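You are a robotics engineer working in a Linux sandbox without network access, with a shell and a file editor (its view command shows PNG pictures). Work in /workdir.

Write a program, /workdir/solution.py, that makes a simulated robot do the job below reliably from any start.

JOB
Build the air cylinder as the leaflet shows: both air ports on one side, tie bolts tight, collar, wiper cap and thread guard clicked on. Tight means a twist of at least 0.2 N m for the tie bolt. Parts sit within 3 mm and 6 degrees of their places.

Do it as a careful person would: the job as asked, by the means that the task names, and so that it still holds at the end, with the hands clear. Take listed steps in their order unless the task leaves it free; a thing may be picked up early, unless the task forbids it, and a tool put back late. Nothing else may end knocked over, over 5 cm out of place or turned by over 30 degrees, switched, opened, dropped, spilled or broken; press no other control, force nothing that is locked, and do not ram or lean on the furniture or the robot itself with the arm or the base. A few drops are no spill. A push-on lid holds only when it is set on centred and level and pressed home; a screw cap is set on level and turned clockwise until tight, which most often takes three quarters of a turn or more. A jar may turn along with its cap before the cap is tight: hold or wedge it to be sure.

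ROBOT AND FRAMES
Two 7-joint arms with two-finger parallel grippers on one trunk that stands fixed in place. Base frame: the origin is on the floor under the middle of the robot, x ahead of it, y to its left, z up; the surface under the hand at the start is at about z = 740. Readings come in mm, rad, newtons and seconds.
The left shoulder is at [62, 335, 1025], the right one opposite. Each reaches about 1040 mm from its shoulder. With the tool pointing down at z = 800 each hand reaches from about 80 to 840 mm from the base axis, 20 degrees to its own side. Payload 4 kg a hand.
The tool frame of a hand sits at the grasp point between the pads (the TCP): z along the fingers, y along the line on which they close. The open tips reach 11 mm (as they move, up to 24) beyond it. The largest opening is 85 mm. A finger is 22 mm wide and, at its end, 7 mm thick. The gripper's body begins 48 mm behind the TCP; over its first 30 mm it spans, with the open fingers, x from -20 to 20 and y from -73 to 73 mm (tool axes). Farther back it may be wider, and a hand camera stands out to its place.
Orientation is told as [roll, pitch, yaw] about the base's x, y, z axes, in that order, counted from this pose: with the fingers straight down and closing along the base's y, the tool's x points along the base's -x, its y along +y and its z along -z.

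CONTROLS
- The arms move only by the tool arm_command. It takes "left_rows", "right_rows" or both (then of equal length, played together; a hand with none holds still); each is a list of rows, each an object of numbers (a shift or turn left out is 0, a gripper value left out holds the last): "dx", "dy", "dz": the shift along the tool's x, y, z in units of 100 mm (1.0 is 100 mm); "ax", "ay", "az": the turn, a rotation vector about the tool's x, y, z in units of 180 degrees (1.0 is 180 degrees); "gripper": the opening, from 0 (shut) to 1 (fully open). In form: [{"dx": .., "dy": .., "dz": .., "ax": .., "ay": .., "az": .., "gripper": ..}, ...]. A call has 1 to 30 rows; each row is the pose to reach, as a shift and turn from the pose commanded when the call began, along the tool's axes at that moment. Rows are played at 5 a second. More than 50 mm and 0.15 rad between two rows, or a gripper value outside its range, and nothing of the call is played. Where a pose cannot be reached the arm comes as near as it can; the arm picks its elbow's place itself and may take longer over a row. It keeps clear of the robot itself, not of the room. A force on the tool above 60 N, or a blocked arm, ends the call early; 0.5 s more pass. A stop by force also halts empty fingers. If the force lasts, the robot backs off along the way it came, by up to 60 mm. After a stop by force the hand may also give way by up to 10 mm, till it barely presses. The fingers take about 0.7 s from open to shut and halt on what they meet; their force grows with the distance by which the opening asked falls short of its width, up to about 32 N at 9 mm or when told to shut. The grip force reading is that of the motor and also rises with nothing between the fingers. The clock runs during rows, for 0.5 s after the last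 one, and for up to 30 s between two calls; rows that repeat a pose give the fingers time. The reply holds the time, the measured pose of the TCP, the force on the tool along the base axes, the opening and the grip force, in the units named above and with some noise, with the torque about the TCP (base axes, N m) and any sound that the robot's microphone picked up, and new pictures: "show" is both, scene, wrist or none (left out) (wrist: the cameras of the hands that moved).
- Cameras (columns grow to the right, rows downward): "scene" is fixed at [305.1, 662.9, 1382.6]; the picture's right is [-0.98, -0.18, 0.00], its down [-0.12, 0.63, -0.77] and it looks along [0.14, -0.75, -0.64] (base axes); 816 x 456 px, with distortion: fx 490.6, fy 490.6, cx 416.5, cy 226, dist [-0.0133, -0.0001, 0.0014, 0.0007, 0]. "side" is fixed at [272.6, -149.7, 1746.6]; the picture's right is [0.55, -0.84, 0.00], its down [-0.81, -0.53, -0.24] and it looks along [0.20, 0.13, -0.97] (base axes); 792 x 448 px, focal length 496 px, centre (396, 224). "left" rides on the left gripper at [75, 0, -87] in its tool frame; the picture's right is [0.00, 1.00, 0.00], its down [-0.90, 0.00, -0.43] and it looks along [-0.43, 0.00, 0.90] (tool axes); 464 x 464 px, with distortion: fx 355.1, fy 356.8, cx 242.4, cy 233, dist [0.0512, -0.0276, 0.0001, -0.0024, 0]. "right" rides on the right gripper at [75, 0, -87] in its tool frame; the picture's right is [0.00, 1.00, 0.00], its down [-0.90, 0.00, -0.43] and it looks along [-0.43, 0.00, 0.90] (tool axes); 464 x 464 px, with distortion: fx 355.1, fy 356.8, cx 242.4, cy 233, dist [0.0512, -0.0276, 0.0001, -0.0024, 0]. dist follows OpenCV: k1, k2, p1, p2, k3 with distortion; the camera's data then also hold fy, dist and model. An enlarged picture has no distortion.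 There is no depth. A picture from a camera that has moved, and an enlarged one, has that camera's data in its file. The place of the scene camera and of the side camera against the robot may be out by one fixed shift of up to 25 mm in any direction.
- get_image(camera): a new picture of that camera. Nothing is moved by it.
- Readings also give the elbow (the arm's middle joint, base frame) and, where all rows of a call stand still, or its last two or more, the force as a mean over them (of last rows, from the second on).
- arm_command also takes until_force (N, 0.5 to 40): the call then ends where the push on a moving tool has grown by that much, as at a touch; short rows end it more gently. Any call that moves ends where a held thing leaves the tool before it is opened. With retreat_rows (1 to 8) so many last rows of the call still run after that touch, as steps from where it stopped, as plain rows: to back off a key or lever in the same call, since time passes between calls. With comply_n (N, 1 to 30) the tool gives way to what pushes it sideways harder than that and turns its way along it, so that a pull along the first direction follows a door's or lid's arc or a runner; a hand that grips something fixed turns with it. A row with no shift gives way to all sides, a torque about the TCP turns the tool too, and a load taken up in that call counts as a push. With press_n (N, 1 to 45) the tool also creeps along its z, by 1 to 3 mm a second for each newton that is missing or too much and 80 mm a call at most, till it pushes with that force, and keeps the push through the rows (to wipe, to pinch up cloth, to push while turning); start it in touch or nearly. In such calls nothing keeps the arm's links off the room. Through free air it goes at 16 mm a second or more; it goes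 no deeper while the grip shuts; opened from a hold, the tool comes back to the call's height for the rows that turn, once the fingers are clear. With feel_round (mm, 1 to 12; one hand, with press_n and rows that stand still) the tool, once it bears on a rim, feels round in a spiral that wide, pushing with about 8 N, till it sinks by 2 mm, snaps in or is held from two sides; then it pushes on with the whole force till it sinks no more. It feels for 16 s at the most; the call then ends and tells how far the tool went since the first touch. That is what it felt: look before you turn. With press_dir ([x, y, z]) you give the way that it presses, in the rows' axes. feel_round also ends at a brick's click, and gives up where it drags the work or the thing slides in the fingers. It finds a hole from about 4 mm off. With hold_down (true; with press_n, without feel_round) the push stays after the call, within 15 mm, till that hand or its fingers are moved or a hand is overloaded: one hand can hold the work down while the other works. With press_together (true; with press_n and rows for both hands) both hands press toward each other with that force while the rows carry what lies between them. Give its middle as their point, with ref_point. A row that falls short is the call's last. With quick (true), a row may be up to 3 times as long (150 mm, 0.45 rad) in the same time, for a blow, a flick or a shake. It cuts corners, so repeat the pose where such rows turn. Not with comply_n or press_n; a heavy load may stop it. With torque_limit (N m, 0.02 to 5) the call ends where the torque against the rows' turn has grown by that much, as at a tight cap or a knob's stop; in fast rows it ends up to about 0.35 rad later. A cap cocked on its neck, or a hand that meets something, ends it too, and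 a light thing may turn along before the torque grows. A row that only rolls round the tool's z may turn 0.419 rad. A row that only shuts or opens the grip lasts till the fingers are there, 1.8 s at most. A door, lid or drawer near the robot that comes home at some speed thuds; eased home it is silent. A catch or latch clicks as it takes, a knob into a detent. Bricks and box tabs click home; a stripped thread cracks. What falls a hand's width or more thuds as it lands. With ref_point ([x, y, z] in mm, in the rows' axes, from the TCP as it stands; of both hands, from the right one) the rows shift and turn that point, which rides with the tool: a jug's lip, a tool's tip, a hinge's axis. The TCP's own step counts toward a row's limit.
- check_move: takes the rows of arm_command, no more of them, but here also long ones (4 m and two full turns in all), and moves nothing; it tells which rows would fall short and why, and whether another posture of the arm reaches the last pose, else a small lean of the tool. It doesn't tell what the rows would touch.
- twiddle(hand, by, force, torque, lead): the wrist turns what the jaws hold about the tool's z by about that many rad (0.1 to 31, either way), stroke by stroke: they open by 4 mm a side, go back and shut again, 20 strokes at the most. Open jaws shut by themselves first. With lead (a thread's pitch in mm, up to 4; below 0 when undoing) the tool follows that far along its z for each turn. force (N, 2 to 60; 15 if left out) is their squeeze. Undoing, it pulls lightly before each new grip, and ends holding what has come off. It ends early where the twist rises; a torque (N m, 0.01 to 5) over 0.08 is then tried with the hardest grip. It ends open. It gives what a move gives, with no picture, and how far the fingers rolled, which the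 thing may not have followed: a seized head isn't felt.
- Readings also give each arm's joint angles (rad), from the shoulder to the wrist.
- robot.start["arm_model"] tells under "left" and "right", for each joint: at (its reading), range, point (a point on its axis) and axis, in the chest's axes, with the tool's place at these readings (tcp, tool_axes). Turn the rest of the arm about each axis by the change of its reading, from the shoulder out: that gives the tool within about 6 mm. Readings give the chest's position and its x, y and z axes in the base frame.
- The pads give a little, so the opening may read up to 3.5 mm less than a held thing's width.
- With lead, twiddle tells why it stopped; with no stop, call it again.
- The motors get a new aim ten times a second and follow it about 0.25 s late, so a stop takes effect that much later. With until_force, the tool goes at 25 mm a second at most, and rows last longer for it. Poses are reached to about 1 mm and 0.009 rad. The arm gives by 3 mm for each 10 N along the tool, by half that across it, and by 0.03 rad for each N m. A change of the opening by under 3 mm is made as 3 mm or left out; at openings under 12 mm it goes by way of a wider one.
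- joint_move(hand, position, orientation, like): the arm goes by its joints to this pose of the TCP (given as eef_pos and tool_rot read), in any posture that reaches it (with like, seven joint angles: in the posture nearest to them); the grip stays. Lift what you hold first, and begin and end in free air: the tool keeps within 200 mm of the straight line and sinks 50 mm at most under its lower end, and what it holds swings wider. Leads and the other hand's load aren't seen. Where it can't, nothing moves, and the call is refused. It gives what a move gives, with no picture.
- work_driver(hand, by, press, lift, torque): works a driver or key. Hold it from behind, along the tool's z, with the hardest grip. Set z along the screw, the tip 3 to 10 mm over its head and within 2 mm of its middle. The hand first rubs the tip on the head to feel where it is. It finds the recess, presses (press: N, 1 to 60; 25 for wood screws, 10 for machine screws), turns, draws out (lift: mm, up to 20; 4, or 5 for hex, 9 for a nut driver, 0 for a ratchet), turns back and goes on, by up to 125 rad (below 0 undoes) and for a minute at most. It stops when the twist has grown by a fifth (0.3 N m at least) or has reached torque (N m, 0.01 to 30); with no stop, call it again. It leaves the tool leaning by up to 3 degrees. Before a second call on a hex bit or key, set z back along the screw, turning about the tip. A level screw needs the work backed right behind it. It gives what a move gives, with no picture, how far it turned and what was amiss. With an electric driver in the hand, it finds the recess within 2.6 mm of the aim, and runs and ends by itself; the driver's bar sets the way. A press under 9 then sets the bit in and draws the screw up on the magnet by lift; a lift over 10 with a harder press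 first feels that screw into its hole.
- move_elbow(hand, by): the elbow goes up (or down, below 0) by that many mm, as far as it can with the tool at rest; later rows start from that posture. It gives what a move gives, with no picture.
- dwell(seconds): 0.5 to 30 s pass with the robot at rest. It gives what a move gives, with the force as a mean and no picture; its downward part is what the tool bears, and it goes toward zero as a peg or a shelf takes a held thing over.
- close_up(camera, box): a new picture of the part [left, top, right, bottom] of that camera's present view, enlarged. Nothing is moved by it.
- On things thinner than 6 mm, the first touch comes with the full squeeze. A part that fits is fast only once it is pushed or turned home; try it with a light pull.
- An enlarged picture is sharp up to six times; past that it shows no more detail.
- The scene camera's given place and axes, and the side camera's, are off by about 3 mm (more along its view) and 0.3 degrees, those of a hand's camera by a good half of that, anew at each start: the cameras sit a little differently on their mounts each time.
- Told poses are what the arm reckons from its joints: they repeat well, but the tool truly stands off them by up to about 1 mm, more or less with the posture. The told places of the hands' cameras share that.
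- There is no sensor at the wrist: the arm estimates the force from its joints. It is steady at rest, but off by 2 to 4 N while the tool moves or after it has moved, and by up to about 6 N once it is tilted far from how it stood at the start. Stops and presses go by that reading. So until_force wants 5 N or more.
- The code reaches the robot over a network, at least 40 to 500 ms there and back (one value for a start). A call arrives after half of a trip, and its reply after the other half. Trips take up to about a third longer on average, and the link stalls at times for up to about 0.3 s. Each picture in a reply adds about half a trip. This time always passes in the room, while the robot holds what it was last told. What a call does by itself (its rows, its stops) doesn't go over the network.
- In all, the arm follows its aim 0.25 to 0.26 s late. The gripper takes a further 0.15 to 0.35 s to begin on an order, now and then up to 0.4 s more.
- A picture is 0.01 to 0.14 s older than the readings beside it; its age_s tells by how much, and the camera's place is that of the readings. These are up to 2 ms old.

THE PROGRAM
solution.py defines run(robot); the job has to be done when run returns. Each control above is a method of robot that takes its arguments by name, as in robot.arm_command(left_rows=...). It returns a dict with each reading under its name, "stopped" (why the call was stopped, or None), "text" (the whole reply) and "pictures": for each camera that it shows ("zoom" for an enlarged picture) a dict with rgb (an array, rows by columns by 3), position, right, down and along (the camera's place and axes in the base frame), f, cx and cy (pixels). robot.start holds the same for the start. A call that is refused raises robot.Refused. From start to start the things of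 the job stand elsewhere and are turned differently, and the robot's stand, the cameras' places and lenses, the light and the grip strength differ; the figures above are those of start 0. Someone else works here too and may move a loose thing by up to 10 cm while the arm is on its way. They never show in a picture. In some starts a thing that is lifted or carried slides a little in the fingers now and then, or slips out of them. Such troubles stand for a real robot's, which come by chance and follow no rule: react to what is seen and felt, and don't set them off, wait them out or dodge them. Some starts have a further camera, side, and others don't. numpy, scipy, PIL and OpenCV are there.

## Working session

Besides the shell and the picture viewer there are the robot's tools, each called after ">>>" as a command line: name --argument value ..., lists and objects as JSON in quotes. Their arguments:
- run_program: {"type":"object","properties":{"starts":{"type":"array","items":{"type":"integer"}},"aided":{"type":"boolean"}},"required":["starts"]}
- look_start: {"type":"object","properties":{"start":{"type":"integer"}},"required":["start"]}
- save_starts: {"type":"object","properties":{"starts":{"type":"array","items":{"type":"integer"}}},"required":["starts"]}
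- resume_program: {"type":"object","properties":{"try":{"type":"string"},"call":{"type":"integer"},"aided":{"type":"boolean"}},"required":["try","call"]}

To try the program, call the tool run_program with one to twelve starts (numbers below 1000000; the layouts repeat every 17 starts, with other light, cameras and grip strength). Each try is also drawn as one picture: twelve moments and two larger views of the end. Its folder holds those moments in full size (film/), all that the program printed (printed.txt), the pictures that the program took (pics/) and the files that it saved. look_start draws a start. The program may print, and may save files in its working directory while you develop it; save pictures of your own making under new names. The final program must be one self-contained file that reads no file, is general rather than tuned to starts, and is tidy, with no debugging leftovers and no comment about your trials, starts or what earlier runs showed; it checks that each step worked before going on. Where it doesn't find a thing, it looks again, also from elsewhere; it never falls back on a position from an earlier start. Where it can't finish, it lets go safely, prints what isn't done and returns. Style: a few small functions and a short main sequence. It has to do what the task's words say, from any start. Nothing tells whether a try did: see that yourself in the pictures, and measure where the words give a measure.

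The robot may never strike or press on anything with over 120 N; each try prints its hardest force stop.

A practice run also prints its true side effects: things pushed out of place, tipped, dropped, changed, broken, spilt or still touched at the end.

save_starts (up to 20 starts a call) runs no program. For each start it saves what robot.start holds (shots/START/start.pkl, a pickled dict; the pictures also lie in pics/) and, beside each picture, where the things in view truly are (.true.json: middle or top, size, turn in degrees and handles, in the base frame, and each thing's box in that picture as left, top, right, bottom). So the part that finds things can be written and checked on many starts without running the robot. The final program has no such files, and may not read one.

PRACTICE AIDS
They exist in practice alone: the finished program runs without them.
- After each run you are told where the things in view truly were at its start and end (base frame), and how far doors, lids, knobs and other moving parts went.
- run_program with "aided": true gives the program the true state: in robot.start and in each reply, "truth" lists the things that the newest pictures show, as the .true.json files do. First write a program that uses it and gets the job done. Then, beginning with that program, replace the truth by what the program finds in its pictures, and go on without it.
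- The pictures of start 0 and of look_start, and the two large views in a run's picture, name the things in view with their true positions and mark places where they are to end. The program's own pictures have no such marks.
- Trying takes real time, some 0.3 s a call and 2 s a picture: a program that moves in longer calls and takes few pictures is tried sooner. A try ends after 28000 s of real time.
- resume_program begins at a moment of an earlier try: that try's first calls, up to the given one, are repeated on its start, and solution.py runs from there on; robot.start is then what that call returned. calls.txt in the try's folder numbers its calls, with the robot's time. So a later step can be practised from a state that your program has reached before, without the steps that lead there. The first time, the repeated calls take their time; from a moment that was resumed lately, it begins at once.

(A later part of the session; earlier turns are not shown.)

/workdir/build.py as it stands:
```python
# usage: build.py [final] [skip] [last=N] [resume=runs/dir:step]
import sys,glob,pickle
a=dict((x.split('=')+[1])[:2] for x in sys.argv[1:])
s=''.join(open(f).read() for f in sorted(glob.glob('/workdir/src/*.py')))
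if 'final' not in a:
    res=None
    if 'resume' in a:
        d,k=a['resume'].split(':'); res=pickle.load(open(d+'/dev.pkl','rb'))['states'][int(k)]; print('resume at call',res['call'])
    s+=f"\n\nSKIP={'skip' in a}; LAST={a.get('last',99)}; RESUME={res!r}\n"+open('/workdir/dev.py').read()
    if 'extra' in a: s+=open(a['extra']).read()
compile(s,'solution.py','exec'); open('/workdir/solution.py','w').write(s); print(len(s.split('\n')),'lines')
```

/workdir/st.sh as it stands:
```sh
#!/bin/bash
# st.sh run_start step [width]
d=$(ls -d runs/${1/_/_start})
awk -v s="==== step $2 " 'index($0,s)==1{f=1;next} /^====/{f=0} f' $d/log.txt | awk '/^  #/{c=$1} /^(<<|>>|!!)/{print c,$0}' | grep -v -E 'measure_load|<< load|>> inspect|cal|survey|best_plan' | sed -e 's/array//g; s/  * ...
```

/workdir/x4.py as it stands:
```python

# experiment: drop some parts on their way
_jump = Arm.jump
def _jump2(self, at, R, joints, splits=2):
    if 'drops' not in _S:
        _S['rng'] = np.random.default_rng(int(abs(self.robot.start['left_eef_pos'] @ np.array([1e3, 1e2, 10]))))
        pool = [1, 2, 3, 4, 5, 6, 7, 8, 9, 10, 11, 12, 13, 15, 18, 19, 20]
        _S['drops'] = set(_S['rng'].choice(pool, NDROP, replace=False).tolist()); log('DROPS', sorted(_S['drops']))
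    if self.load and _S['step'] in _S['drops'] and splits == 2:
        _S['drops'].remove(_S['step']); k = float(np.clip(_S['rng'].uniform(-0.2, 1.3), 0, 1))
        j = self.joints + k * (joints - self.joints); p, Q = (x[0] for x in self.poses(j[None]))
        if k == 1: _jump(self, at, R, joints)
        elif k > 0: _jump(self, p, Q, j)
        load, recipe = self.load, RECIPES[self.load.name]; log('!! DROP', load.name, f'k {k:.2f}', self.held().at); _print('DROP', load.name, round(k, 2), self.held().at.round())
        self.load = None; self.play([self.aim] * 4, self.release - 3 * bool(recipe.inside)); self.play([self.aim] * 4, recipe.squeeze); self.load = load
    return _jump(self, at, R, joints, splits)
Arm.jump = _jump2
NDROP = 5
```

```bash
cd /workdir && grep -n "^!!\|identify\|plan_aside\|best_plan\|====" runs/049_start116/log.txt | tail -50 | cut -c1-220
```

```text
642:<< best_plan cost 0.8 1s
690:==== step 15 mount ('tie bolt', 30, 1) call 454 t 1055.6 real 512
691:<< best_plan cost 1.0 0s
740:==== step 16 mount ('tie bolt', 30, 3) call 483 t 1103.0 real 535
741:<< best_plan cost 1.5 0s
789:==== step 17 tighten () call 512 t 1150.0 real 559
961:==== step 18 mount ('guide bush', 152) call 635 t 2119.4 real 1854
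962:<< best_plan cost 3.8 0s
998:==== step 19 mount ('wiper cap', 169) call 658 t 2173.8 real 1875
999:<< best_plan cost 2.8 0s
1014:!! Trouble: the wiper cap slipped out of the fingers
1069:<< identify wiper cap near [519.  18. 746.] views 3 score 0.32 (array([519.48,  17.3 , 746.5 ]), array([-0.02,  0.01, -1.  ])) 3s
1070:<< best_plan cost inf 0s
1071:<< plan_aside wiper cap cost 6.4 (array([452.5, -96. , 756.2]), array([0., 1., 0.]), 32.4) 15s
1106:<< identify wiper cap near [452. -90. 756.] views 3 score 0.38 (array([454.32, -90.46, 755.5 ]), array([-0.01,  1.  , -0.  ])) 3s
1107:<< best_plan cost inf 0s
1108:<< plan_aside wiper cap cost 1.1 (array([344.5 , -60.  , 754.05]), array([-0.87,  0.  ,  0.5 ]), 32.4) 7s
1141:<< identify wiper cap near [339. -60. 757.] views 3 score 0.82 (array([353.89, -63.32, 746.5 ]), array([0., 0., 1.])) 3s
1142:<< best_plan cost 2.8 0s
1184:==== step 20 mount ('thread guard', 185) call 798 t 2542.7 real 2041
1185:<< best_plan cost 1.7 0s
1200:!! Trouble: the thread guard slipped out of the fingers
1255:<< identify thread guard near [660. -81. 749.] views 3 score 0.54 (array([660.39, -81.66, 748.85]), array([0., 0., 1.])) 3s
1256:<< best_plan cost 5.6 0s
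1310:!! Trouble: the thread guard is not seen on the cylinder
1363:<< identify thread guard near [480.  57. 916.] views 3 score 0.46 (array([478.76,  58.25, 905.42]), array([0.99, 0.07, 0.09])) 3s
1364:<< best_plan cost inf 0s
1365:<< plan_aside thread guard cost inf None 9s
1366:!! Trouble: no arm can bring the thread guard to the cylinder
1419:<< identify thread guard near [478.  58. 905.] views 3 score 0.47 (array([478.09,  58.2 , 905.8 ]), array([-1.  , -0.04, -0.05])) 3s
1420:<< best_plan cost inf 0s
1421:<< plan_aside thread guard cost inf None 10s
1422:!! Trouble: no arm can bring the thread guard to the cylinder
1475:<< identify thread guard near [478.  58. 906.] views 3 score 0.50 (array([477.67,  58.23, 905.98]), array([-1.  , -0.04,  0.01])) 3s
1476:<< best_plan cost inf 0s
1477:<< plan_aside thread guard cost inf None 11s
1478:!! Trouble: no arm can bring the thread guard to the cylinder
1531:<< identify thread guard near [478.  59. 906.] views 3 score 0.49 (array([477.85,  58.28, 905.63]), array([-1.  , -0.02, -0.03])) 3s
1532:<< best_plan cost inf 0s
1533:<< plan_aside thread guard cost inf None 12s
1534:!! Trouble: no arm can bring the thread guard to the cylinder
1587:<< identify thread guard near [477.  59. 906.] views 3 score 0.46 (array([478.  ,  58.33, 905.98]), array([-1.  , -0.04, -0.06])) 3s
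1588:<< best_plan cost inf 0s
1589:<< plan_aside thread guard cost inf None 13s
1590:!! Trouble: no arm can bring the thread guard to the cylinder
1643:<< identify thread guard near [478.  54. 906.] views 3 score 0.47 (array([477.65,  58.18, 905.95]), array([-1.  , -0.04,  0.02])) 3s
1644:<< best_plan cost inf 0s
1645:<< plan_aside thread guard cost inf None 11s
1646:!! Trouble: no arm can bring the thread guard to the cylinder
1647:!! Not done: mount the thread guard
```

```bash
cd /workdir && python3 build.py skip extra=x4.py
```

```text
1988 lines
```

>>> run_program --starts '[200,201,202,203,204,205,206,207]' --aided true

```text
start 200: the program ran to its end; ended at 2841 s after 1189 calls; force stops 0; side effects: none; picture: runs/052_start200/film.png
truly, at the start (base frame, mm): cylinder base middle [529.0, 18.0, 762.0], turned -76.0 degrees; barrel seal middle [665.0, -40.0, 755.0], turned -90.0 degrees; bumper ring middle [557.0, -108.0, 744.0], turned 36.0 degrees; piston rod middle [823.0, -310.0, 828.0], turned 9.0 degrees; piston seal middle [406.0, 201.0, 744.0], turned -171.0 degrees; guide ring middle [461.0, -395.0, 745.0], turned 147.0 degrees; magnet ring middle [510.0, 197.0, 744.0], turned 31.0 degrees; piston seal middle [416.0, 47.0, 744.0], turned 139.0 degrees; piston disc middle [746.0, -235.0, 744.0], turned -107.0 degrees; cylinder barrel middle [490.0, 322.0, 788.0], turned 81.0 degrees; stepped seal middle [620.0, 305.0, 745.0], turned 109.0 degrees; cylinder head middle [568.0, -279.0, 759.0], turned 133.0 degrees; guide bush middle [595.0, 196.0, 753.0], turned -56.0 degrees; tie bolt middle [666.0, -111.0, 826.0], turned -90.0 degrees; tie bolt middle [666.0, -167.0, 826.0], turned -90.0 degrees; tie bolt middle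 [666.0, -223.0, 826.0], turned -90.0 degrees
truly, at the end (base frame, mm): cylinder base middle [529.0, 18.0, 762.0], turned -77.0 degrees; barrel seal middle [536.0, 19.0, 776.0], turned -122.0 degrees; bumper ring middle [537.0, 20.0, 784.0], turned -88.0 degrees; piston rod middle [537.0, 20.0, 852.0], turned 83.0 degrees; piston seal middle [537.0, 19.0, 798.0], turned 7.0 degrees; guide ring middle [537.0, 20.0, 808.0], turned -21.0 degrees; magnet ring middle [537.0, 19.0, 817.0], turned -166.0 degrees; piston seal middle [537.0, 20.0, 825.0], turned 37.0 degrees; piston disc middle [537.0, 20.0, 834.0], turned -87.0 degrees; cylinder barrel middle [537.0, 20.0, 826.0], turned -131.0 degrees; stepped seal middle [537.0, 20.0, 873.0], turned 63.0 degrees; cylinder head middle [529.0, 18.0, 890.0], turned -77.0 degrees; guide bush middle [537.0, 20.0, 905.0], turned -88.0 degrees; tie bolt middle [514.0, -17.0, 850.0], turned -107.0 degrees; tie bolt middle [573.0, -3.0, 851.0], turned 178.0 degrees; tie bolt middle [559.0, 56.0, 851.0], turned -92.0 degrees
DROP magnet ring 0.47 [469. 132. 933.]
[6#233] Trouble: the magnet ring slipped out of the fingers
DROP piston seal 0.82 [479.  28. 957.]
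[7#325] Trouble: the piston seal slipped out of the fingers
DROP piston disc 0.03 [ 744. -228.  960.]
[8#427] Trouble: the piston disc slipped out of the fingers
DROP tie bolt 0.15 [ 655. -238.  960.]
[13#638] Trouble: the tie bolt slipped out of the fingers
[13#668] Trouble: the tie bolt is not home
[13#701] Trouble: the tie bolt is not where it was
[13#731] Trouble: the tie bolt is not home
[13#764] Trouble: the tie bolt is not where it was
[13#794] Trouble: the tie bolt is not home
[13#827] Trouble: the tie bolt is not where it was
DROP wiper cap 0.08 [629.  37. 961.]
[19#1064] Trouble: the wiper cap slipped out of the fingers
[20#1187] The cylinder is assembled.
MB 383 t 2841.0 real 1152 calls 1189

start 201: the program ran to its end; ended at 2596 s after 1015 calls; force stops 0; side effects: none; picture: runs/052_start201/film.png
truly, at the start (base frame, mm): cylinder base middle [439.0, 54.0, 762.0], turned -91.0 degrees; barrel seal middle [565.0, -40.0, 755.0], turned -90.0 degrees; bumper ring middle [329.0, 21.0, 744.0], turned 67.0 degrees; piston rod middle [305.0, -250.0, 828.0], turned -81.0 degrees; piston seal middle [497.0, -89.0, 744.0], turned 93.0 degrees; guide ring middle [676.0, -219.0, 745.0], turned 137.0 degrees; magnet ring middle [468.0, 269.0, 744.0], turned -135.0 degrees; piston seal middle [540.0, 37.0, 744.0], turned 50.0 degrees; piston disc middle [416.0, -58.0, 744.0], turned 12.0 degrees; cylinder barrel middle [348.0, 254.0, 788.0], turned -74.0 degrees; stepped seal middle [571.0, 133.0, 745.0], turned -150.0 degrees; cylinder head middle [432.0, -257.0, 759.0], turned -83.0 degrees; guide bush middle [299.0, 131.0, 753.0], turned -132.0 degrees; tie bolt middle [566.0, -111.0, 826.0], turned -90.0 degrees; tie bolt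 middle [566.0, -167.0, 826.0], turned -90.0 degrees; tie bolt middle [566.0, -223.0, 826.0], turned -90.0 degrees
truly, at the end (base frame, mm): cylinder base middle [439.0, 55.0, 762.0], turned -91.0 degrees; barrel seal middle [447.0, 54.0, 776.0], turned -91.0 degrees; bumper ring middle [447.0, 55.0, 784.0], turned 77.0 degrees; piston rod middle [447.0, 55.0, 852.0], turned 69.0 degrees; piston seal middle [447.0, 56.0, 798.0], turned -137.0 degrees; guide ring middle [447.0, 56.0, 808.0], turned -19.0 degrees; magnet ring middle [447.0, 55.0, 817.0], turned -4.0 degrees; piston seal middle [447.0, 56.0, 825.0], turned 18.0 degrees; piston disc middle [447.0, 55.0, 834.0], turned 85.0 degrees; cylinder barrel middle [447.0, 56.0, 826.0], turned -21.0 degrees; stepped seal middle [447.0, 56.0, 873.0], turned -79.0 degrees; cylinder head middle [439.0, 55.0, 890.0], turned -91.0 degrees; guide bush middle [447.0, 55.0, 905.0], turned 46.0 degrees; tie bolt middle [477.0, 24.0, 851.0], turned -45.0 degrees; tie bolt middle [478.0, 84.0, 851.0], turned -121.0 degrees; tie bolt middle [417.0, 25.0, 850.0], turned -121.0 degrees
DROP piston rod 0.2 [ 354. -205.  973.]
[3#130] Trouble: the piston rod slipped out of the fingers
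DROP collar 1.0 [447.  54. 960.]
[9#377] Trouble: the collar slipped out of the fingers
DROP barrel 0.95 [445.  67. 961.]
[10#439] Trouble: the barrel slipped out of the fingers
DROP tie bolt 0.55 [ 509. -100.  960.]
[13#529] Trouble: the tie bolt slipped out of the fingers
[16#668] Trouble: the fingers missed the tie bolt
DROP wiper cap 0.56 [540.  25. 965.]
[19#825] Trouble: the wiper cap slipped out of the fingers
[20#1013] The cylinder is assembled.
MB 388 t 2595.4 real 1110 calls 1015

start 202: the program ran to its end; ended at 2805 s after 1153 calls; force stops 0; side effects: none; picture: runs/052_start202/film.png
truly, at the start (base frame, mm): cylinder base middle [551.0, 29.0, 762.0], turned -90.0 degrees; barrel seal middle [715.0, -90.0, 755.0], turned -90.0 degrees; bumper ring middle [505.0, 153.0, 744.0], turned 32.0 degrees; piston rod middle [495.0, -227.0, 828.0], turned -156.0 degrees; piston seal middle [616.0, -88.0, 744.0], turned 160.0 degrees; guide ring middle [468.0, -379.0, 745.0], turned 161.0 degrees; magnet ring middle [657.0, 100.0, 744.0], turned -80.0 degrees; piston seal middle [644.0, 16.0, 744.0], turned 105.0 degrees; piston disc middle [724.0, 17.0, 744.0], turned 5.0 degrees; cylinder barrel middle [556.0, 233.0, 788.0], turned -12.0 degrees; stepped seal middle [422.0, 178.0, 745.0], turned -37.0 degrees; cylinder head middle [584.0, -333.0, 759.0], turned -100.0 degrees; guide bush middle [656.0, 161.0, 753.0], turned -60.0 degrees; tie bolt middle [716.0, -161.0, 826.0], turned -90.0 degrees; tie bolt middle [716.0, -217.0, 826.0], turned -90.0 degrees; tie bolt middle [716.0, -273.0, 826.0], turned -90.0 degrees
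truly, at the end (base frame, mm): cylinder base middle [546.0, 28.0, 762.0], turned -90.0 degrees; barrel seal middle [555.0, 28.0, 776.0], turned 135.0 degrees; bumper ring middle [555.0, 28.0, 784.0], turned 40.0 degrees; piston rod middle [555.0, 29.0, 852.0], turned -53.0 degrees; piston seal middle [555.0, 29.0, 798.0], turned -164.0 degrees; guide ring middle [555.0, 29.0, 808.0], turned 10.0 degrees; magnet ring middle [555.0, 29.0, 817.0], turned -94.0 degrees; piston seal middle [555.0, 29.0, 825.0], turned 104.0 degrees; piston disc middle [555.0, 29.0, 834.0], turned 36.0 degrees; cylinder barrel middle [555.0, 30.0, 826.0], turned 50.0 degrees; stepped seal middle [555.0, 29.0, 873.0], turned -127.0 degrees; cylinder head middle [547.0, 29.0, 890.0], turned -90.0 degrees; guide bush middle [555.0, 29.0, 905.0], turned 165.0 degrees; tie bolt middle [524.0, -2.0, 850.0], turned 71.0 degrees; tie bolt middle [584.0, 59.0, 851.0], turned -135.0 degrees; tie bolt middle [584.0, -1.0, 851.0], turned 46.0 degrees
DROP bumper ring 0.12 [515. 139. 961.]
[2#111] Trouble: the bumper ring is not seen in the fingers
DROP collar 0.5 [521. -36. 960.]
[9#378] Trouble: the collar slipped out of the fingers
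DROP tie bolt 0.68 [598. -33. 964.]
[13#568] Trouble: the tie bolt slipped out of the fingers
[18#759] Trouble: the guide bush slipped out of the fingers
DROP wiper cap 0.83 [ 579. -118.  991.]
[19#896] Trouble: the wiper cap slipped out of the fingers
DROP thread guard 0.22 [ 661. -359.  960.]
[20#1068] Trouble: the thread guard slipped out of the fingers
[20#1151] The cylinder is assembled.
MB 386 t 2804.6 real 1203 calls 1153

start 203: the program ran to its end; ended at 3383 s after 1134 calls; force stops 0; side effects: none; picture: runs/052_start203/film.png
truly, at the start (base frame, mm): cylinder base middle [557.0, -6.0, 762.0], turned 179.0 degrees; barrel seal middle [665.0, -90.0, 755.0], turned -90.0 degrees; bumper ring middle [710.0, 132.0, 744.0], turned -137.0 degrees; piston rod middle [810.0, -404.0, 756.0], turned 81.0 degrees; piston seal middle [539.0, 122.0, 744.0], turned -74.0 degrees; guide ring middle [545.0, -179.0, 745.0], turned 94.0 degrees; magnet ring middle [635.0, 116.0, 744.0], turned -174.0 degrees; piston seal middle [445.0, -102.0, 744.0], turned -143.0 degrees; piston disc middle [406.0, -313.0, 744.0], turned 63.0 degrees; cylinder barrel middle [699.0, 29.0, 788.0], turned -76.0 degrees; stepped seal middle [447.0, 124.0, 745.0], turned 79.0 degrees; cylinder head middle [523.0, -320.0, 759.0], turned -115.0 degrees; guide bush middle [376.0, -8.0, 753.0], turned 178.0 degrees; tie bolt middle [666.0, -161.0, 826.0], turned -90.0 degrees; tie bolt middle [666.0, -217.0, 826.0], turned -90.0 degrees; tie bolt middle [666.0, -273.0, 826.0], turned -90.0 degrees
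truly, at the end (base frame, mm): cylinder base middle [555.0, -10.0, 762.0], turned 179.0 degrees; barrel seal middle [555.0, -17.0, 776.0], turned 134.0 degrees; bumper ring middle [555.0, -18.0, 784.0], turned -173.0 degrees; piston rod middle [554.0, -18.0, 852.0], turned 32.0 degrees; piston seal middle [554.0, -18.0, 825.0], turned -74.0 degrees; guide ring middle [554.0, -18.0, 808.0], turned -13.0 degrees; magnet ring middle [555.0, -18.0, 817.0], turned 164.0 degrees; piston seal middle [554.0, -17.0, 798.0], turned -121.0 degrees; piston disc middle [555.0, -18.0, 922.0], turned -19.0 degrees; cylinder barrel middle [699.0, 29.0, 788.0], turned -76.0 degrees; stepped seal middle [447.0, 124.0, 745.0], turned 79.0 degrees; cylinder head middle [523.0, -320.0, 759.0], turned -115.0 degrees; guide bush middle [376.0, -8.0, 753.0], turned 178.0 degrees; tie bolt middle [666.0, -161.0, 826.0], turned -90.0 degrees; tie bolt middle [666.0, -217.0, 826.0], turned -90.0 degrees; tie bolt middle [666.0, -273.0, 826.0], turned -90.0 degrees
[3#146] Trouble: the piston rod slipped out of the fingers
DROP piston seal 0.05 [541. 118. 961.]
[4#301] Trouble: the piston seal slipped out of the fingers
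DROP guide ring 0.0 [ 545. -179. 1000.]
[5#402] Trouble: the guide ring slipped out of the fingers
[5#491] Trouble: the guide ring does not go in
[6#602] Trouble: the magnet ring slipped out of the fingers
DROP piston disc 1.0 [556. -18. 960.]
[8#724] Trouble: the piston disc slipped out of the fingers
[8#779] Trouble: the piston disc is not where it was
[8#834] Trouble: no arm can bring the piston disc to the cylinder
[8#889] Trouble: no arm can bring the piston disc to the cylinder
[8#948] Trouble: no arm can bring the piston disc to the cylinder
[8#1006] Trouble: no arm can bring the piston disc to the cylinder
[8#1065] Trouble: no arm can bring the piston disc to the cylinder
[8#1124] Trouble: no arm can bring the piston disc to the cylinder
[8#1124] Not done: mount the piston disc; mount the collar; mount the barrel; mount the stepped sea
MB 390 t 3382.7 real 1357 calls 1134

start 204: the program ran to its end; ended at 1697 s after 638 calls; force stops 0; side effects: none; picture: runs/052_start204/film.png
truly, at the start (base frame, mm): cylinder base middle [439.0, 129.0, 762.0], turned -89.0 degrees; barrel seal middle [565.0, -40.0, 755.0], turned -90.0 degrees; bumper ring middle [342.0, 76.0, 744.0], turned -72.0 degrees; piston rod middle [309.0, -172.0, 828.0], turned -171.0 degrees; piston seal middle [372.0, -254.0, 744.0], turned -135.0 degrees; guide ring middle [477.0, -140.0, 745.0], turned -15.0 degrees; magnet ring middle [317.0, 264.0, 744.0], turned 68.0 degrees; piston seal middle [393.0, -172.0, 744.0], turned 82.0 degrees; piston disc middle [365.0, -69.0, 744.0], turned -164.0 degrees; cylinder barrel middle [508.0, 306.0, 788.0], turned 102.0 degrees; stepped seal middle [560.0, 150.0, 745.0], turned 162.0 degrees; cylinder head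 middle [414.0, -362.0, 759.0], turned 96.0 degrees; guide bush middle [652.0, -257.0, 753.0], turned 63.0 degrees; tie bolt middle [566.0, -111.0, 826.0], turned -90.0 degrees; tie bolt middle [566.0, -167.0, 826.0], turned -90.0 degrees; tie bolt middle [566.0, -223.0, 826.0], turned -90.0 degrees
truly, at the end (base frame, mm): cylinder base middle [439.0, 129.0, 762.0], turned -89.0 degrees; barrel seal middle [-1844.0, 815.0, 29.0], turned -8.0 degrees; bumper ring middle [342.0, 76.0, 744.0], turned -72.0 degrees; piston rod middle [309.0, -172.0, 828.0], turned -171.0 degrees; piston seal middle [372.0, -254.0, 744.0], turned -135.0 degrees; guide ring middle [477.0, -140.0, 745.0], turned -15.0 degrees; magnet ring middle [317.0, 264.0, 744.0], turned 68.0 degrees; piston seal middle [393.0, -172.0, 744.0], turned 82.0 degrees; piston disc middle [365.0, -69.0, 744.0], turned -164.0 degrees; cylinder barrel middle [508.0, 306.0, 788.0], turned 102.0 degrees; stepped seal middle [560.0, 150.0, 745.0], turned 162.0 degrees; cylinder head middle [414.0, -362.0, 759.0], turned 96.0 degrees; guide bush middle [652.0, -257.0, 753.0], turned 63.0 degrees; tie bolt middle [566.0, -111.0, 826.0], turned -90.0 degrees; tie bolt middle [566.0, -167.0, 826.0], turned -90.0 degrees; tie bolt middle [566.0, -223.0, 826.0], turned -90.0 degrees
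DROP barrel seal 0.75 [488.  87. 967.]
[1#80] Trouble: the barrel seal is not seen in the fingers
[1#173] Trouble: the barrel seal is not where it was
[1#244] Trouble: a barrel seal is not found
[1#325] Trouble: a barrel seal is not found
[1#401] Trouble: a barrel seal is not found
[1#475] Trouble: a barrel seal is not found
[1#565] Trouble: a barrel seal is not found
[1#635] Trouble: a barrel seal is not found
[1#635] Not done: mount the barrel seal; mount the bumper ring; mount the piston rod; mount the pi
MB 450 t 1697.2 real 705 calls 638

start 205: the program ran to its end; ended at 2081 s after 859 calls; force stops 0; side effects: none; picture: runs/052_start205/film.png
truly, at the start (base frame, mm): cylinder base middle [443.0, 56.0, 762.0], turned -93.0 degrees; barrel seal middle [565.0, -40.0, 755.0], turned -90.0 degrees; bumper ring middle [445.0, 288.0, 744.0], turned -57.0 degrees; piston rod middle [734.0, -277.0, 828.0], turned 149.0 degrees; piston seal middle [304.0, -208.0, 744.0], turned -150.0 degrees; guide ring middle [454.0, -122.0, 745.0], turned -133.0 degrees; magnet ring middle [427.0, 171.0, 744.0], turned 165.0 degrees; piston seal middle [316.0, -46.0, 744.0], turned 158.0 degrees; piston disc middle [347.0, 59.0, 744.0], turned -172.0 degrees; cylinder barrel middle [588.0, 57.0, 788.0], turned -100.0 degrees; stepped seal middle [585.0, 157.0, 745.0], turned -107.0 degrees; cylinder head middle [421.0, -221.0, 759.0], turned -81.0 degrees; guide bush middle [489.0, -336.0, 753.0], turned -67.0 degrees; tie bolt middle [566.0, -111.0, 826.0], turned -90.0 degrees; tie bolt middle [566.0, -167.0, 826.0], turned -90.0 degrees; tie bolt middle [566.0, -223.0, 826.0], turned -90.0 degrees
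truly, at the end (base frame, mm): cylinder base middle [443.0, 56.0, 762.0], turned -92.0 degrees; barrel seal middle [451.0, 56.0, 776.0], turned -107.0 degrees; bumper ring middle [452.0, 56.0, 784.0], turned -58.0 degrees; piston rod middle [452.0, 56.0, 852.0], turned 178.0 degrees; piston seal middle [452.0, 56.0, 798.0], turned 43.0 degrees; guide ring middle [452.0, 56.0, 808.0], turned 15.0 degrees; magnet ring middle [452.0, 56.0, 817.0], turned 161.0 degrees; piston seal middle [451.0, 56.0, 825.0], turned 42.0 degrees; piston disc middle [451.0, 56.0, 834.0], turned 19.0 degrees; cylinder barrel middle [452.0, 56.0, 826.0], turned 54.0 degrees; stepped seal middle [452.0, 56.0, 873.0], turned -156.0 degrees; cylinder head middle [444.0, 56.0, 890.0], turned -92.0 degrees; guide bush middle [452.0, 56.0, 905.0], turned -40.0 degrees; tie bolt middle [423.0, 87.0, 850.0], turned -93.0 degrees; tie bolt middle [480.0, 25.0, 851.0], turned -18.0 degrees; tie bolt middle [483.0, 85.0, 851.0], turned -123.0 degrees
DROP piston rod 1.0 [452.  55. 960.]
[3#135] Trouble: the piston rod slipped out of the fingers
DROP piston seal 0.52 [382.  15. 954.]
[7#274] Trouble: the piston seal slipped out of the fingers
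DROP barrel 0.66 [499.  62. 964.]
[10#418] Trouble: the barrel slipped out of the fingers
DROP stepped seal 1.0 [451.  55. 960.]
[11#530] Trouble: the stepped seal is not seen in the fingers
DROP head 0.0 [ 428. -220.  960.]
[12#576] Trouble: the head slipped out of the fingers
[20#857] The cylinder is assembled.
MB 379 t 2081.1 real 939 calls 859

start 206: the program ran to its end; ended at 2861 s after 1096 calls; force stops 0; side effects: none; picture: runs/052_start206/film.png
truly, at the start (base frame, mm): cylinder base middle [531.0, 83.0, 762.0], turned -109.0 degrees; barrel seal middle [665.0, -40.0, 755.0], turned -90.0 degrees; bumper ring middle [424.0, 78.0, 744.0], turned -5.0 degrees; piston rod middle [862.0, -194.0, 828.0], turned -151.0 degrees; piston seal middle [414.0, 154.0, 744.0], turned 84.0 degrees; guide ring middle [428.0, -404.0, 745.0], turned -128.0 degrees; magnet ring middle [645.0, 109.0, 744.0], turned 115.0 degrees; piston seal middle [507.0, -51.0, 744.0], turned -41.0 degrees; piston disc middle [500.0, -147.0, 744.0], turned -54.0 degrees; cylinder barrel middle [631.0, 280.0, 788.0], turned 140.0 degrees; stepped seal middle [459.0, 284.0, 745.0], turned -76.0 degrees; cylinder head middle [509.0, -296.0, 759.0], turned -4.0 degrees; guide bush middle [726.0, -103.0, 753.0], turned 1.0 degrees; tie bolt middle [666.0, -111.0, 826.0], turned -90.0 degrees; tie bolt middle [666.0, -167.0, 826.0], turned -90.0 degrees; tie bolt middle [666.0, -223.0, 826.0], turned -90.0 degrees
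truly, at the end (base frame, mm): cylinder base middle [531.0, 83.0, 762.0], turned -110.0 degrees; barrel seal middle [538.0, 81.0, 776.0], turned 116.0 degrees; bumper ring middle [539.0, 81.0, 784.0], turned -162.0 degrees; piston rod middle [539.0, 80.0, 852.0], turned -30.0 degrees; piston seal middle [540.0, 80.0, 825.0], turned -67.0 degrees; guide ring middle [540.0, 80.0, 808.0], turned 92.0 degrees; magnet ring middle [540.0, 80.0, 817.0], turned 137.0 degrees; piston seal middle [539.0, 80.0, 798.0], turned -40.0 degrees; piston disc middle [539.0, 80.0, 834.0], turned -145.0 degrees; cylinder barrel middle [539.0, 81.0, 826.0], turned -2.0 degrees; stepped seal middle [539.0, 81.0, 873.0], turned -82.0 degrees; cylinder head middle [532.0, 83.0, 890.0], turned -110.0 degrees; guide bush middle [539.0, 81.0, 905.0], turned 56.0 degrees; tie bolt middle [577.0, 99.0, 851.0], turned 20.0 degrees; tie bolt middle [557.0, 42.0, 851.0], turned -80.0 degrees; tie bolt middle [521.0, 119.0, 850.0], turned -49.0 degrees
DROP guide ring 0.95 [530.  60. 987.]
[5#212] Trouble: the guide ring slipped out of the fingers
[6#310] Trouble: the magnet ring slipped out of the fingers
DROP magnet ring 0.33 [612.  96. 964.]
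[6#377] Trouble: the magnet ring slipped out of the fingers
[10#564] Trouble: the barrel slipped out of the fingers
DROP barrel 1.0 [539.  80. 960.]
[10#622] Trouble: the barrel slipped out of the fingers
[11#648] Trouble: no arm can bring the stepped seal to the cylinder
DROP head 0.38 [ 561. -160.  966.]
[12#734] Trouble: the head slipped out of the fingers
DROP tie bolt 1.0 [501.  63. 960.]
[13#831] Trouble: the tie bolt slipped out of the fingers
[14#871] Trouble: the tie bolt slipped out of the fingers
[20#1094] The cylinder is assembled.
MB 399 t 2860.7 real 1133 calls 1096

start 207: the program ran to its end; ended at 2558 s after 911 calls; force stops 0; side effects: none; picture: runs/052_start207/film.png
truly, at the start (base frame, mm): cylinder base middle [509.0, 16.0, 762.0], turned -95.0 degrees; barrel seal middle [665.0, -140.0, 755.0], turned -90.0 degrees; bumper ring middle [592.0, 229.0, 744.0], turned 113.0 degrees; piston rod middle [497.0, -223.0, 828.0], turned -165.0 degrees; piston seal middle [465.0, -128.0, 744.0], turned -31.0 degrees; guide ring middle [515.0, -511.0, 745.0], turned -19.0 degrees; magnet ring middle [478.0, 186.0, 744.0], turned -40.0 degrees; piston seal middle [451.0, -416.0, 744.0], turned 68.0 degrees; piston disc middle [715.0, -45.0, 744.0], turned 91.0 degrees; cylinder barrel middle [403.0, 89.0, 788.0], turned 1.0 degrees; stepped seal middle [621.0, 69.0, 745.0], turned -179.0 degrees; cylinder head middle [801.0, -452.0, 759.0], turned -57.0 degrees; guide bush middle [604.0, -171.0, 753.0], turned -90.0 degrees; tie bolt middle [666.0, -211.0, 826.0], turned -90.0 degrees; tie bolt middle [666.0, -267.0, 826.0], turned -90.0 degrees; tie bolt middle [666.0, -323.0, 826.0], turned -90.0 degrees
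truly, at the end (base frame, mm): cylinder base middle [509.0, 15.0, 762.0], turned -95.0 degrees; barrel seal middle [517.0, 14.0, 776.0], turned -110.0 degrees; piston rod middle [518.0, 15.0, 852.0], turned -152.0 degrees; piston seal middle [518.0, 15.0, 825.0], turned -124.0 degrees; piston seal middle [518.0, 15.0, 798.0], turned -81.0 degrees; piston disc middle [518.0, 15.0, 834.0], turned 48.0 degrees; cylinder barrel middle [518.0, 15.0, 826.0], turned 119.0 degrees; stepped seal middle [518.0, 15.0, 873.0], turned -154.0 degrees; cylinder head middle [510.0, 15.0, 890.0], turned -95.0 degrees; guide bush middle [518.0, 15.0, 905.0], turned -65.0 degrees; tie bolt middle [485.0, -13.0, 850.0], turned -125.0 degrees; tie bolt middle [490.0, 47.0, 850.0], turned -3.0 degrees; tie bolt middle [545.0, -18.0, 851.0], turned 25.0 degrees; tie bolt middle [550.0, 42.0, 851.0], turned 7.0 degrees; lock collar middle [518.0, 15.0, 844.0], turned -39.0 degrees; wiper cap middle [518.0, 15.0, 916.0], turned 122.0 degrees
DROP barrel seal 0.51 [599. -52. 962.]
[1#82] Trouble: the barrel seal is not seen in the fingers
DROP piston rod 1.0 [517.  15. 960.]
[3#222] Trouble: the piston rod slipped out of the fingers
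DROP piston seal 0.48 [497. -66. 958.]
[7#343] Trouble: the piston seal slipped out of the fingers
DROP tie bolt 0.19 [ 653. -220.  961.]
[15#639] Trouble: the tie bolt slipped out of the fingers
DROP thread guard 0.73 [598. -55. 963.]
[20#832] Trouble: the thread guard slipped out of the fingers
[20#909] The cylinder is assembled.
MB 385 t 2557.4 real 1080 calls 911
```

```bash
cd /workdir && ./st.sh 052_203 8 170 | head -40; echo; ./st.sh 052_204 1 170 | head -30
```

```text
#709 >> pick piston disc [406.82 -312.18 740. ] right cost 1.8 lean 0.3 rise 40
#718 >> put goal [555.46 -18.06 829.7 ] entry 940
#720 !! DROP piston disc k 1.00 [555.67 -17.67 960.15]
#724 !! Trouble: the piston disc slipped out of the fingers
#755 << inspect None
#772 << identify piston disc near [647. 278. 752.] views 3 score 0.26 (([701.37, 364.77, 760.36]), ([-0.03, 0.82, 0.57])) 2s
#772 << plan_aside piston disc cost 23.8 (([436. , 37.5 , 760.95]), ([-0. , -0.87, 0.5 ]), 48.3) 12s
#772 >> set_aside 
#772 >> pick piston disc [701.49 361.48 758.09] left cost 23.8 lean 1.13 rise 0
#779 !! Trouble: the piston disc is not where it was
#814 << inspect None
#834 << identify piston disc near [701. 365. 760.] views 3 score 0.29 (([694.17, 367.19, 761.47]), ([0.01, 0.89, 0.46])) 2s
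#834 << plan_aside piston disc cost inf None 13s
#834 !! Trouble: no arm can bring the piston disc to the cylinder
#869 << inspect None
#889 << identify piston disc near [694. 367. 761.] views 3 score 0.28 (([696.65, 367.03, 761.99]), ([-0. , 0.89, 0.46])) 2s
#889 << plan_aside piston disc cost inf None 10s
#889 !! Trouble: no arm can bring the piston disc to the cylinder
#928 << inspect None
#948 << identify piston disc near [693. 369. 762.] views 3 score 0.28 (([698.7 , 367.3 , 762.07]), ([-0. , 0.89, 0.46])) 2s
#948 << plan_aside piston disc cost inf None 10s
#948 !! Trouble: no arm can bring the piston disc to the cylinder
#987 << inspect None
#1006 << identify piston disc near [699. 367. 762.] views 3 score 0.27 (([697.08, 367.22, 761.62]), ([0. , 0.89, 0.46])) 2s
#1006 << plan_aside piston disc cost inf None 10s
#1006 !! Trouble: no arm can bring the piston disc to the cylinder
#1045 << inspect None
#1065 << identify piston disc near [694. 367. 762.] views 3 score 0.28 (([696.76, 367.16, 762.17]), ([0. , 0.89, 0.46])) 2s
#1065 << plan_aside piston disc cost inf None 10s
#1065 !! Trouble: no arm can bring the piston disc to the cylinder
#1104 << inspect None
#1124 << identify piston disc near [693. 369. 762.] views 3 score 0.28 (([695.42, 367.32, 761.57]), ([-0. , 0.89, 0.45])) 3s
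#1124 << plan_aside piston disc cost inf None 10s
#1124 !! Trouble: no arm can bring the piston disc to the cylinder
#1124 !! Not done: mount the piston disc; mount the collar; mount the barrel; mount the stepped seal; mount the head; set in tie bolt 1; set in tie bolt 2; set in tie bol

#63 >> pick barrel seal [565.56 -41.14 753.7 ] left cost 0.8 lean 0.0 rise 0
#73 >> put goal [447.28 128.08 774. ] entry 785
#75 !! DROP barrel seal k 0.75 [488.04 87.25 966.74]
#80 !! Trouble: the barrel seal is not seen in the fingers
#121 << inspect None
#133 << identify barrel seal near [565. -40. 755.] views 3 score 0.01 (([555.47, 27.52, 754.58]), ([-0.19, -0.12, 0.98])) 3s
#145 << identify barrel seal near [618. 200. 744.] views 3 score 0.00 None 3s
#157 << identify barrel seal near [494. 220. 744.] views 3 score 0.03 (([467.09, 201.79, 761.15]), ([0. , -0.88, 0.47])) 3s
#169 << identify barrel seal near [534. 68. 744.] views 3 score 0.01 (([517.22, 80.61, 760.3 ]), ([-0.83, -0.03, 0.55])) 4s
#169 >> pick barrel seal [564.6 -40.23 752.84] left cost 0.8 lean 0.0 rise 0
#173 !! Trouble: the barrel seal is not where it was
#207 << inspect None
#219 << identify barrel seal near [618. -4. 744.] views 3 score 0.00 (([543.77, 74.53, 762.05]), ([0.28, -0.81, 0.51])) 3s
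#232 << identify barrel seal near [602. 248. 744.] views 3 score 0.01 (([506.11, 211.15, 758.85]), ([-0.73, -0.07, 0.68])) 2s
#244 << identify barrel seal near [618. 200. 752.] views 3 score 0.00 (([576.1 , 257.79, 756.38]), ([-0.65, -0.31, 0.7 ])) 3s
#244 !! Trouble: a barrel seal is not found
#278 << inspect None
#295 << identify barrel seal near [730. -292. 744.] views 3 score 0.00 (([745.91, -270.08, 757.17]), ([0.02, -0.07, 1. ])) 3s
#310 << identify barrel seal near [750. -400. 744.] views 3 score 0.00 (([740.18, -302.51, 756.56]), ([0.5 , -0.51, 0.69])) 3s
#325 << identify barrel seal near [746. -244. 744.] views 3 score 0.00 (([743.36, -269.94, 751.67]), ([-0.3 , -0.37, 0.88])) 3s
#325 !! Trouble: a barrel seal is not found
#362 << inspect None
#374 << identify barrel seal near [618. 196. 744.] views 3 score 0.00 (([575.71, 257.41, 756.14]), ([-0.64, -0.3 , 0.71])) 4s
#386 << identify barrel seal near [494. 220. 744.] views 3 score 0.03 (([464.86, 200.75, 764.85]), ([0. , -0.89, 0.46])) 4s
#401 << identify barrel seal near [614. 84. 744.] views 3 score 0.00 (([584.12, 44.85, 760.69]), ([0.46, 0.73, 0.51])) 3s
#401 !! Trouble: a barrel seal is not found
#438 << inspect None
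#450 << identify barrel seal near [618. -0. 744.] views 3 score 0.00 (([550.09, 74.82, 762.43]), ([0.53, -0.7 , 0.48])) 3s
#463 << identify barrel seal near [602. 240. 756.] views 3 score 0.01 (([511.46, 221.67, 746.91]), ([0.34, 0.15, 0.93])) 3s
#475 << identify barrel seal near [618. 192. 756.] views 3 score 0.00 None 4s
```

View /workdir/runs/052_start203/film.png

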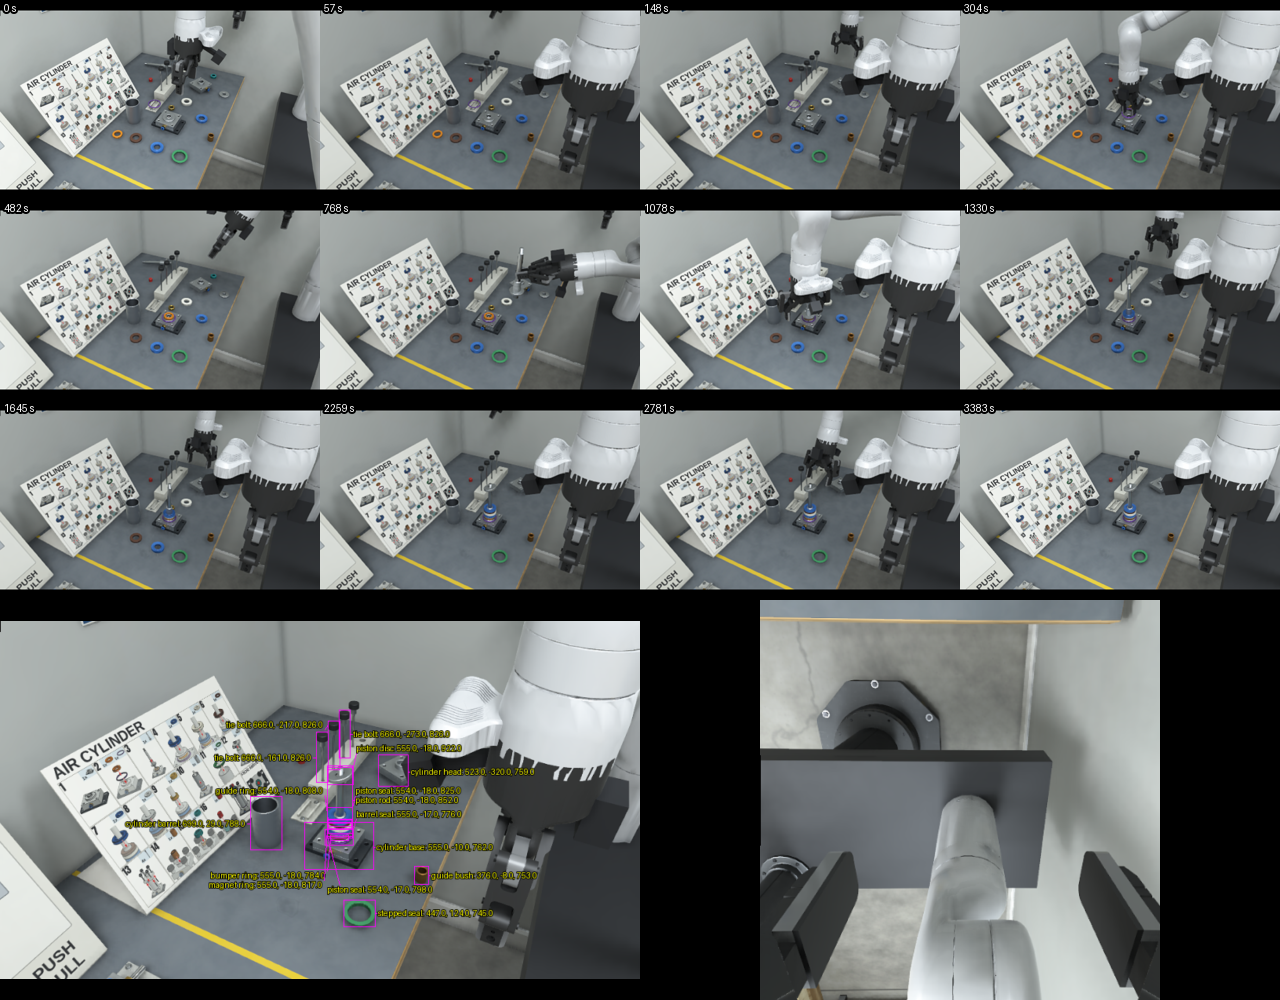

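```bash
cd /workdir && cat slips.py | head -30; for d in runs/0{4[3-9],52}_start*; do [ -f $d/log.txt ] && awk '/^!! DROP/{drop=1} /^!! Trouble.*(slipped|not seen in the fingers)/{ if(!drop) print; drop=0}' $d/log.txt; done | sort | uniq -c | sort -rn; ls -d runs/0{4[3-9],52}_start* | wc -l
```

```text
import glob,re,sys
for d in sorted(glob.glob('runs/*')):
    if int(d[5:8])<int(sys.argv[1]): continue
    try: L=open(d+'/log.txt').read().split('\n')
    except: continue
    for i,l in enumerate(L):
        if 'slipped' in l and l.startswith('!!'):
            j=max(k for k in range(i) if L[k].startswith('>> pick')); calls=[x for x in L[j:i] if x.startswith('  #') and ' p[' in x]
            name=l.split('the ')[1].split(' slipped')[0]
            P=lambda x:[float(v) for v in re.search(r'p\[(.*?)\]',x).group(1).split(',')]; T=lambda x:float(re.search(r' t([\d.]+)',x).group(1))
            g=[k for k,x in enumerate(calls) if 'until_force=6' in x][0]+1
            s=[x for x in L[i:] if x.startswith('<< survey')][:1]
            found=s and [p for p in s[0].split('; ') if name in p]
            print(d[5:],name,'from',P(calls[g]),'at',P(calls[-2]),f'dt {T(calls[-2])-T(calls[g]):.1f}',calls[-2].split()[1],'thud' if 'thud' in ''.join(calls[-3:]) else '', '->',s and s[0].split('rack')[0][10:],found and found[-1][-32:])
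      4 !! Trouble: the bumper ring is not seen in the fingers
      3 !! Trouble: the tie bolt slipped out of the fingers
      2 !! Trouble: the piston seal slipped out of the fingers
      2 !! Trouble: the piston rod slipped out of the fingers
      2 !! Trouble: the piston disc slipped out of the fingers
      2 !! Trouble: the magnet ring slipped out of the fingers
      2 !! Trouble: the guide bush slipped out of the fingers
      1 !! Trouble: the wiper cap slipped out of the fingers
      1 !! Trouble: the thread guard slipped out of the fingers
      1 !! Trouble: the collar slipped out of the fingers
      1 !! Trouble: the base slipped out of the fingers
      1 !! Trouble: the barrel slipped out of the fingers
48
```

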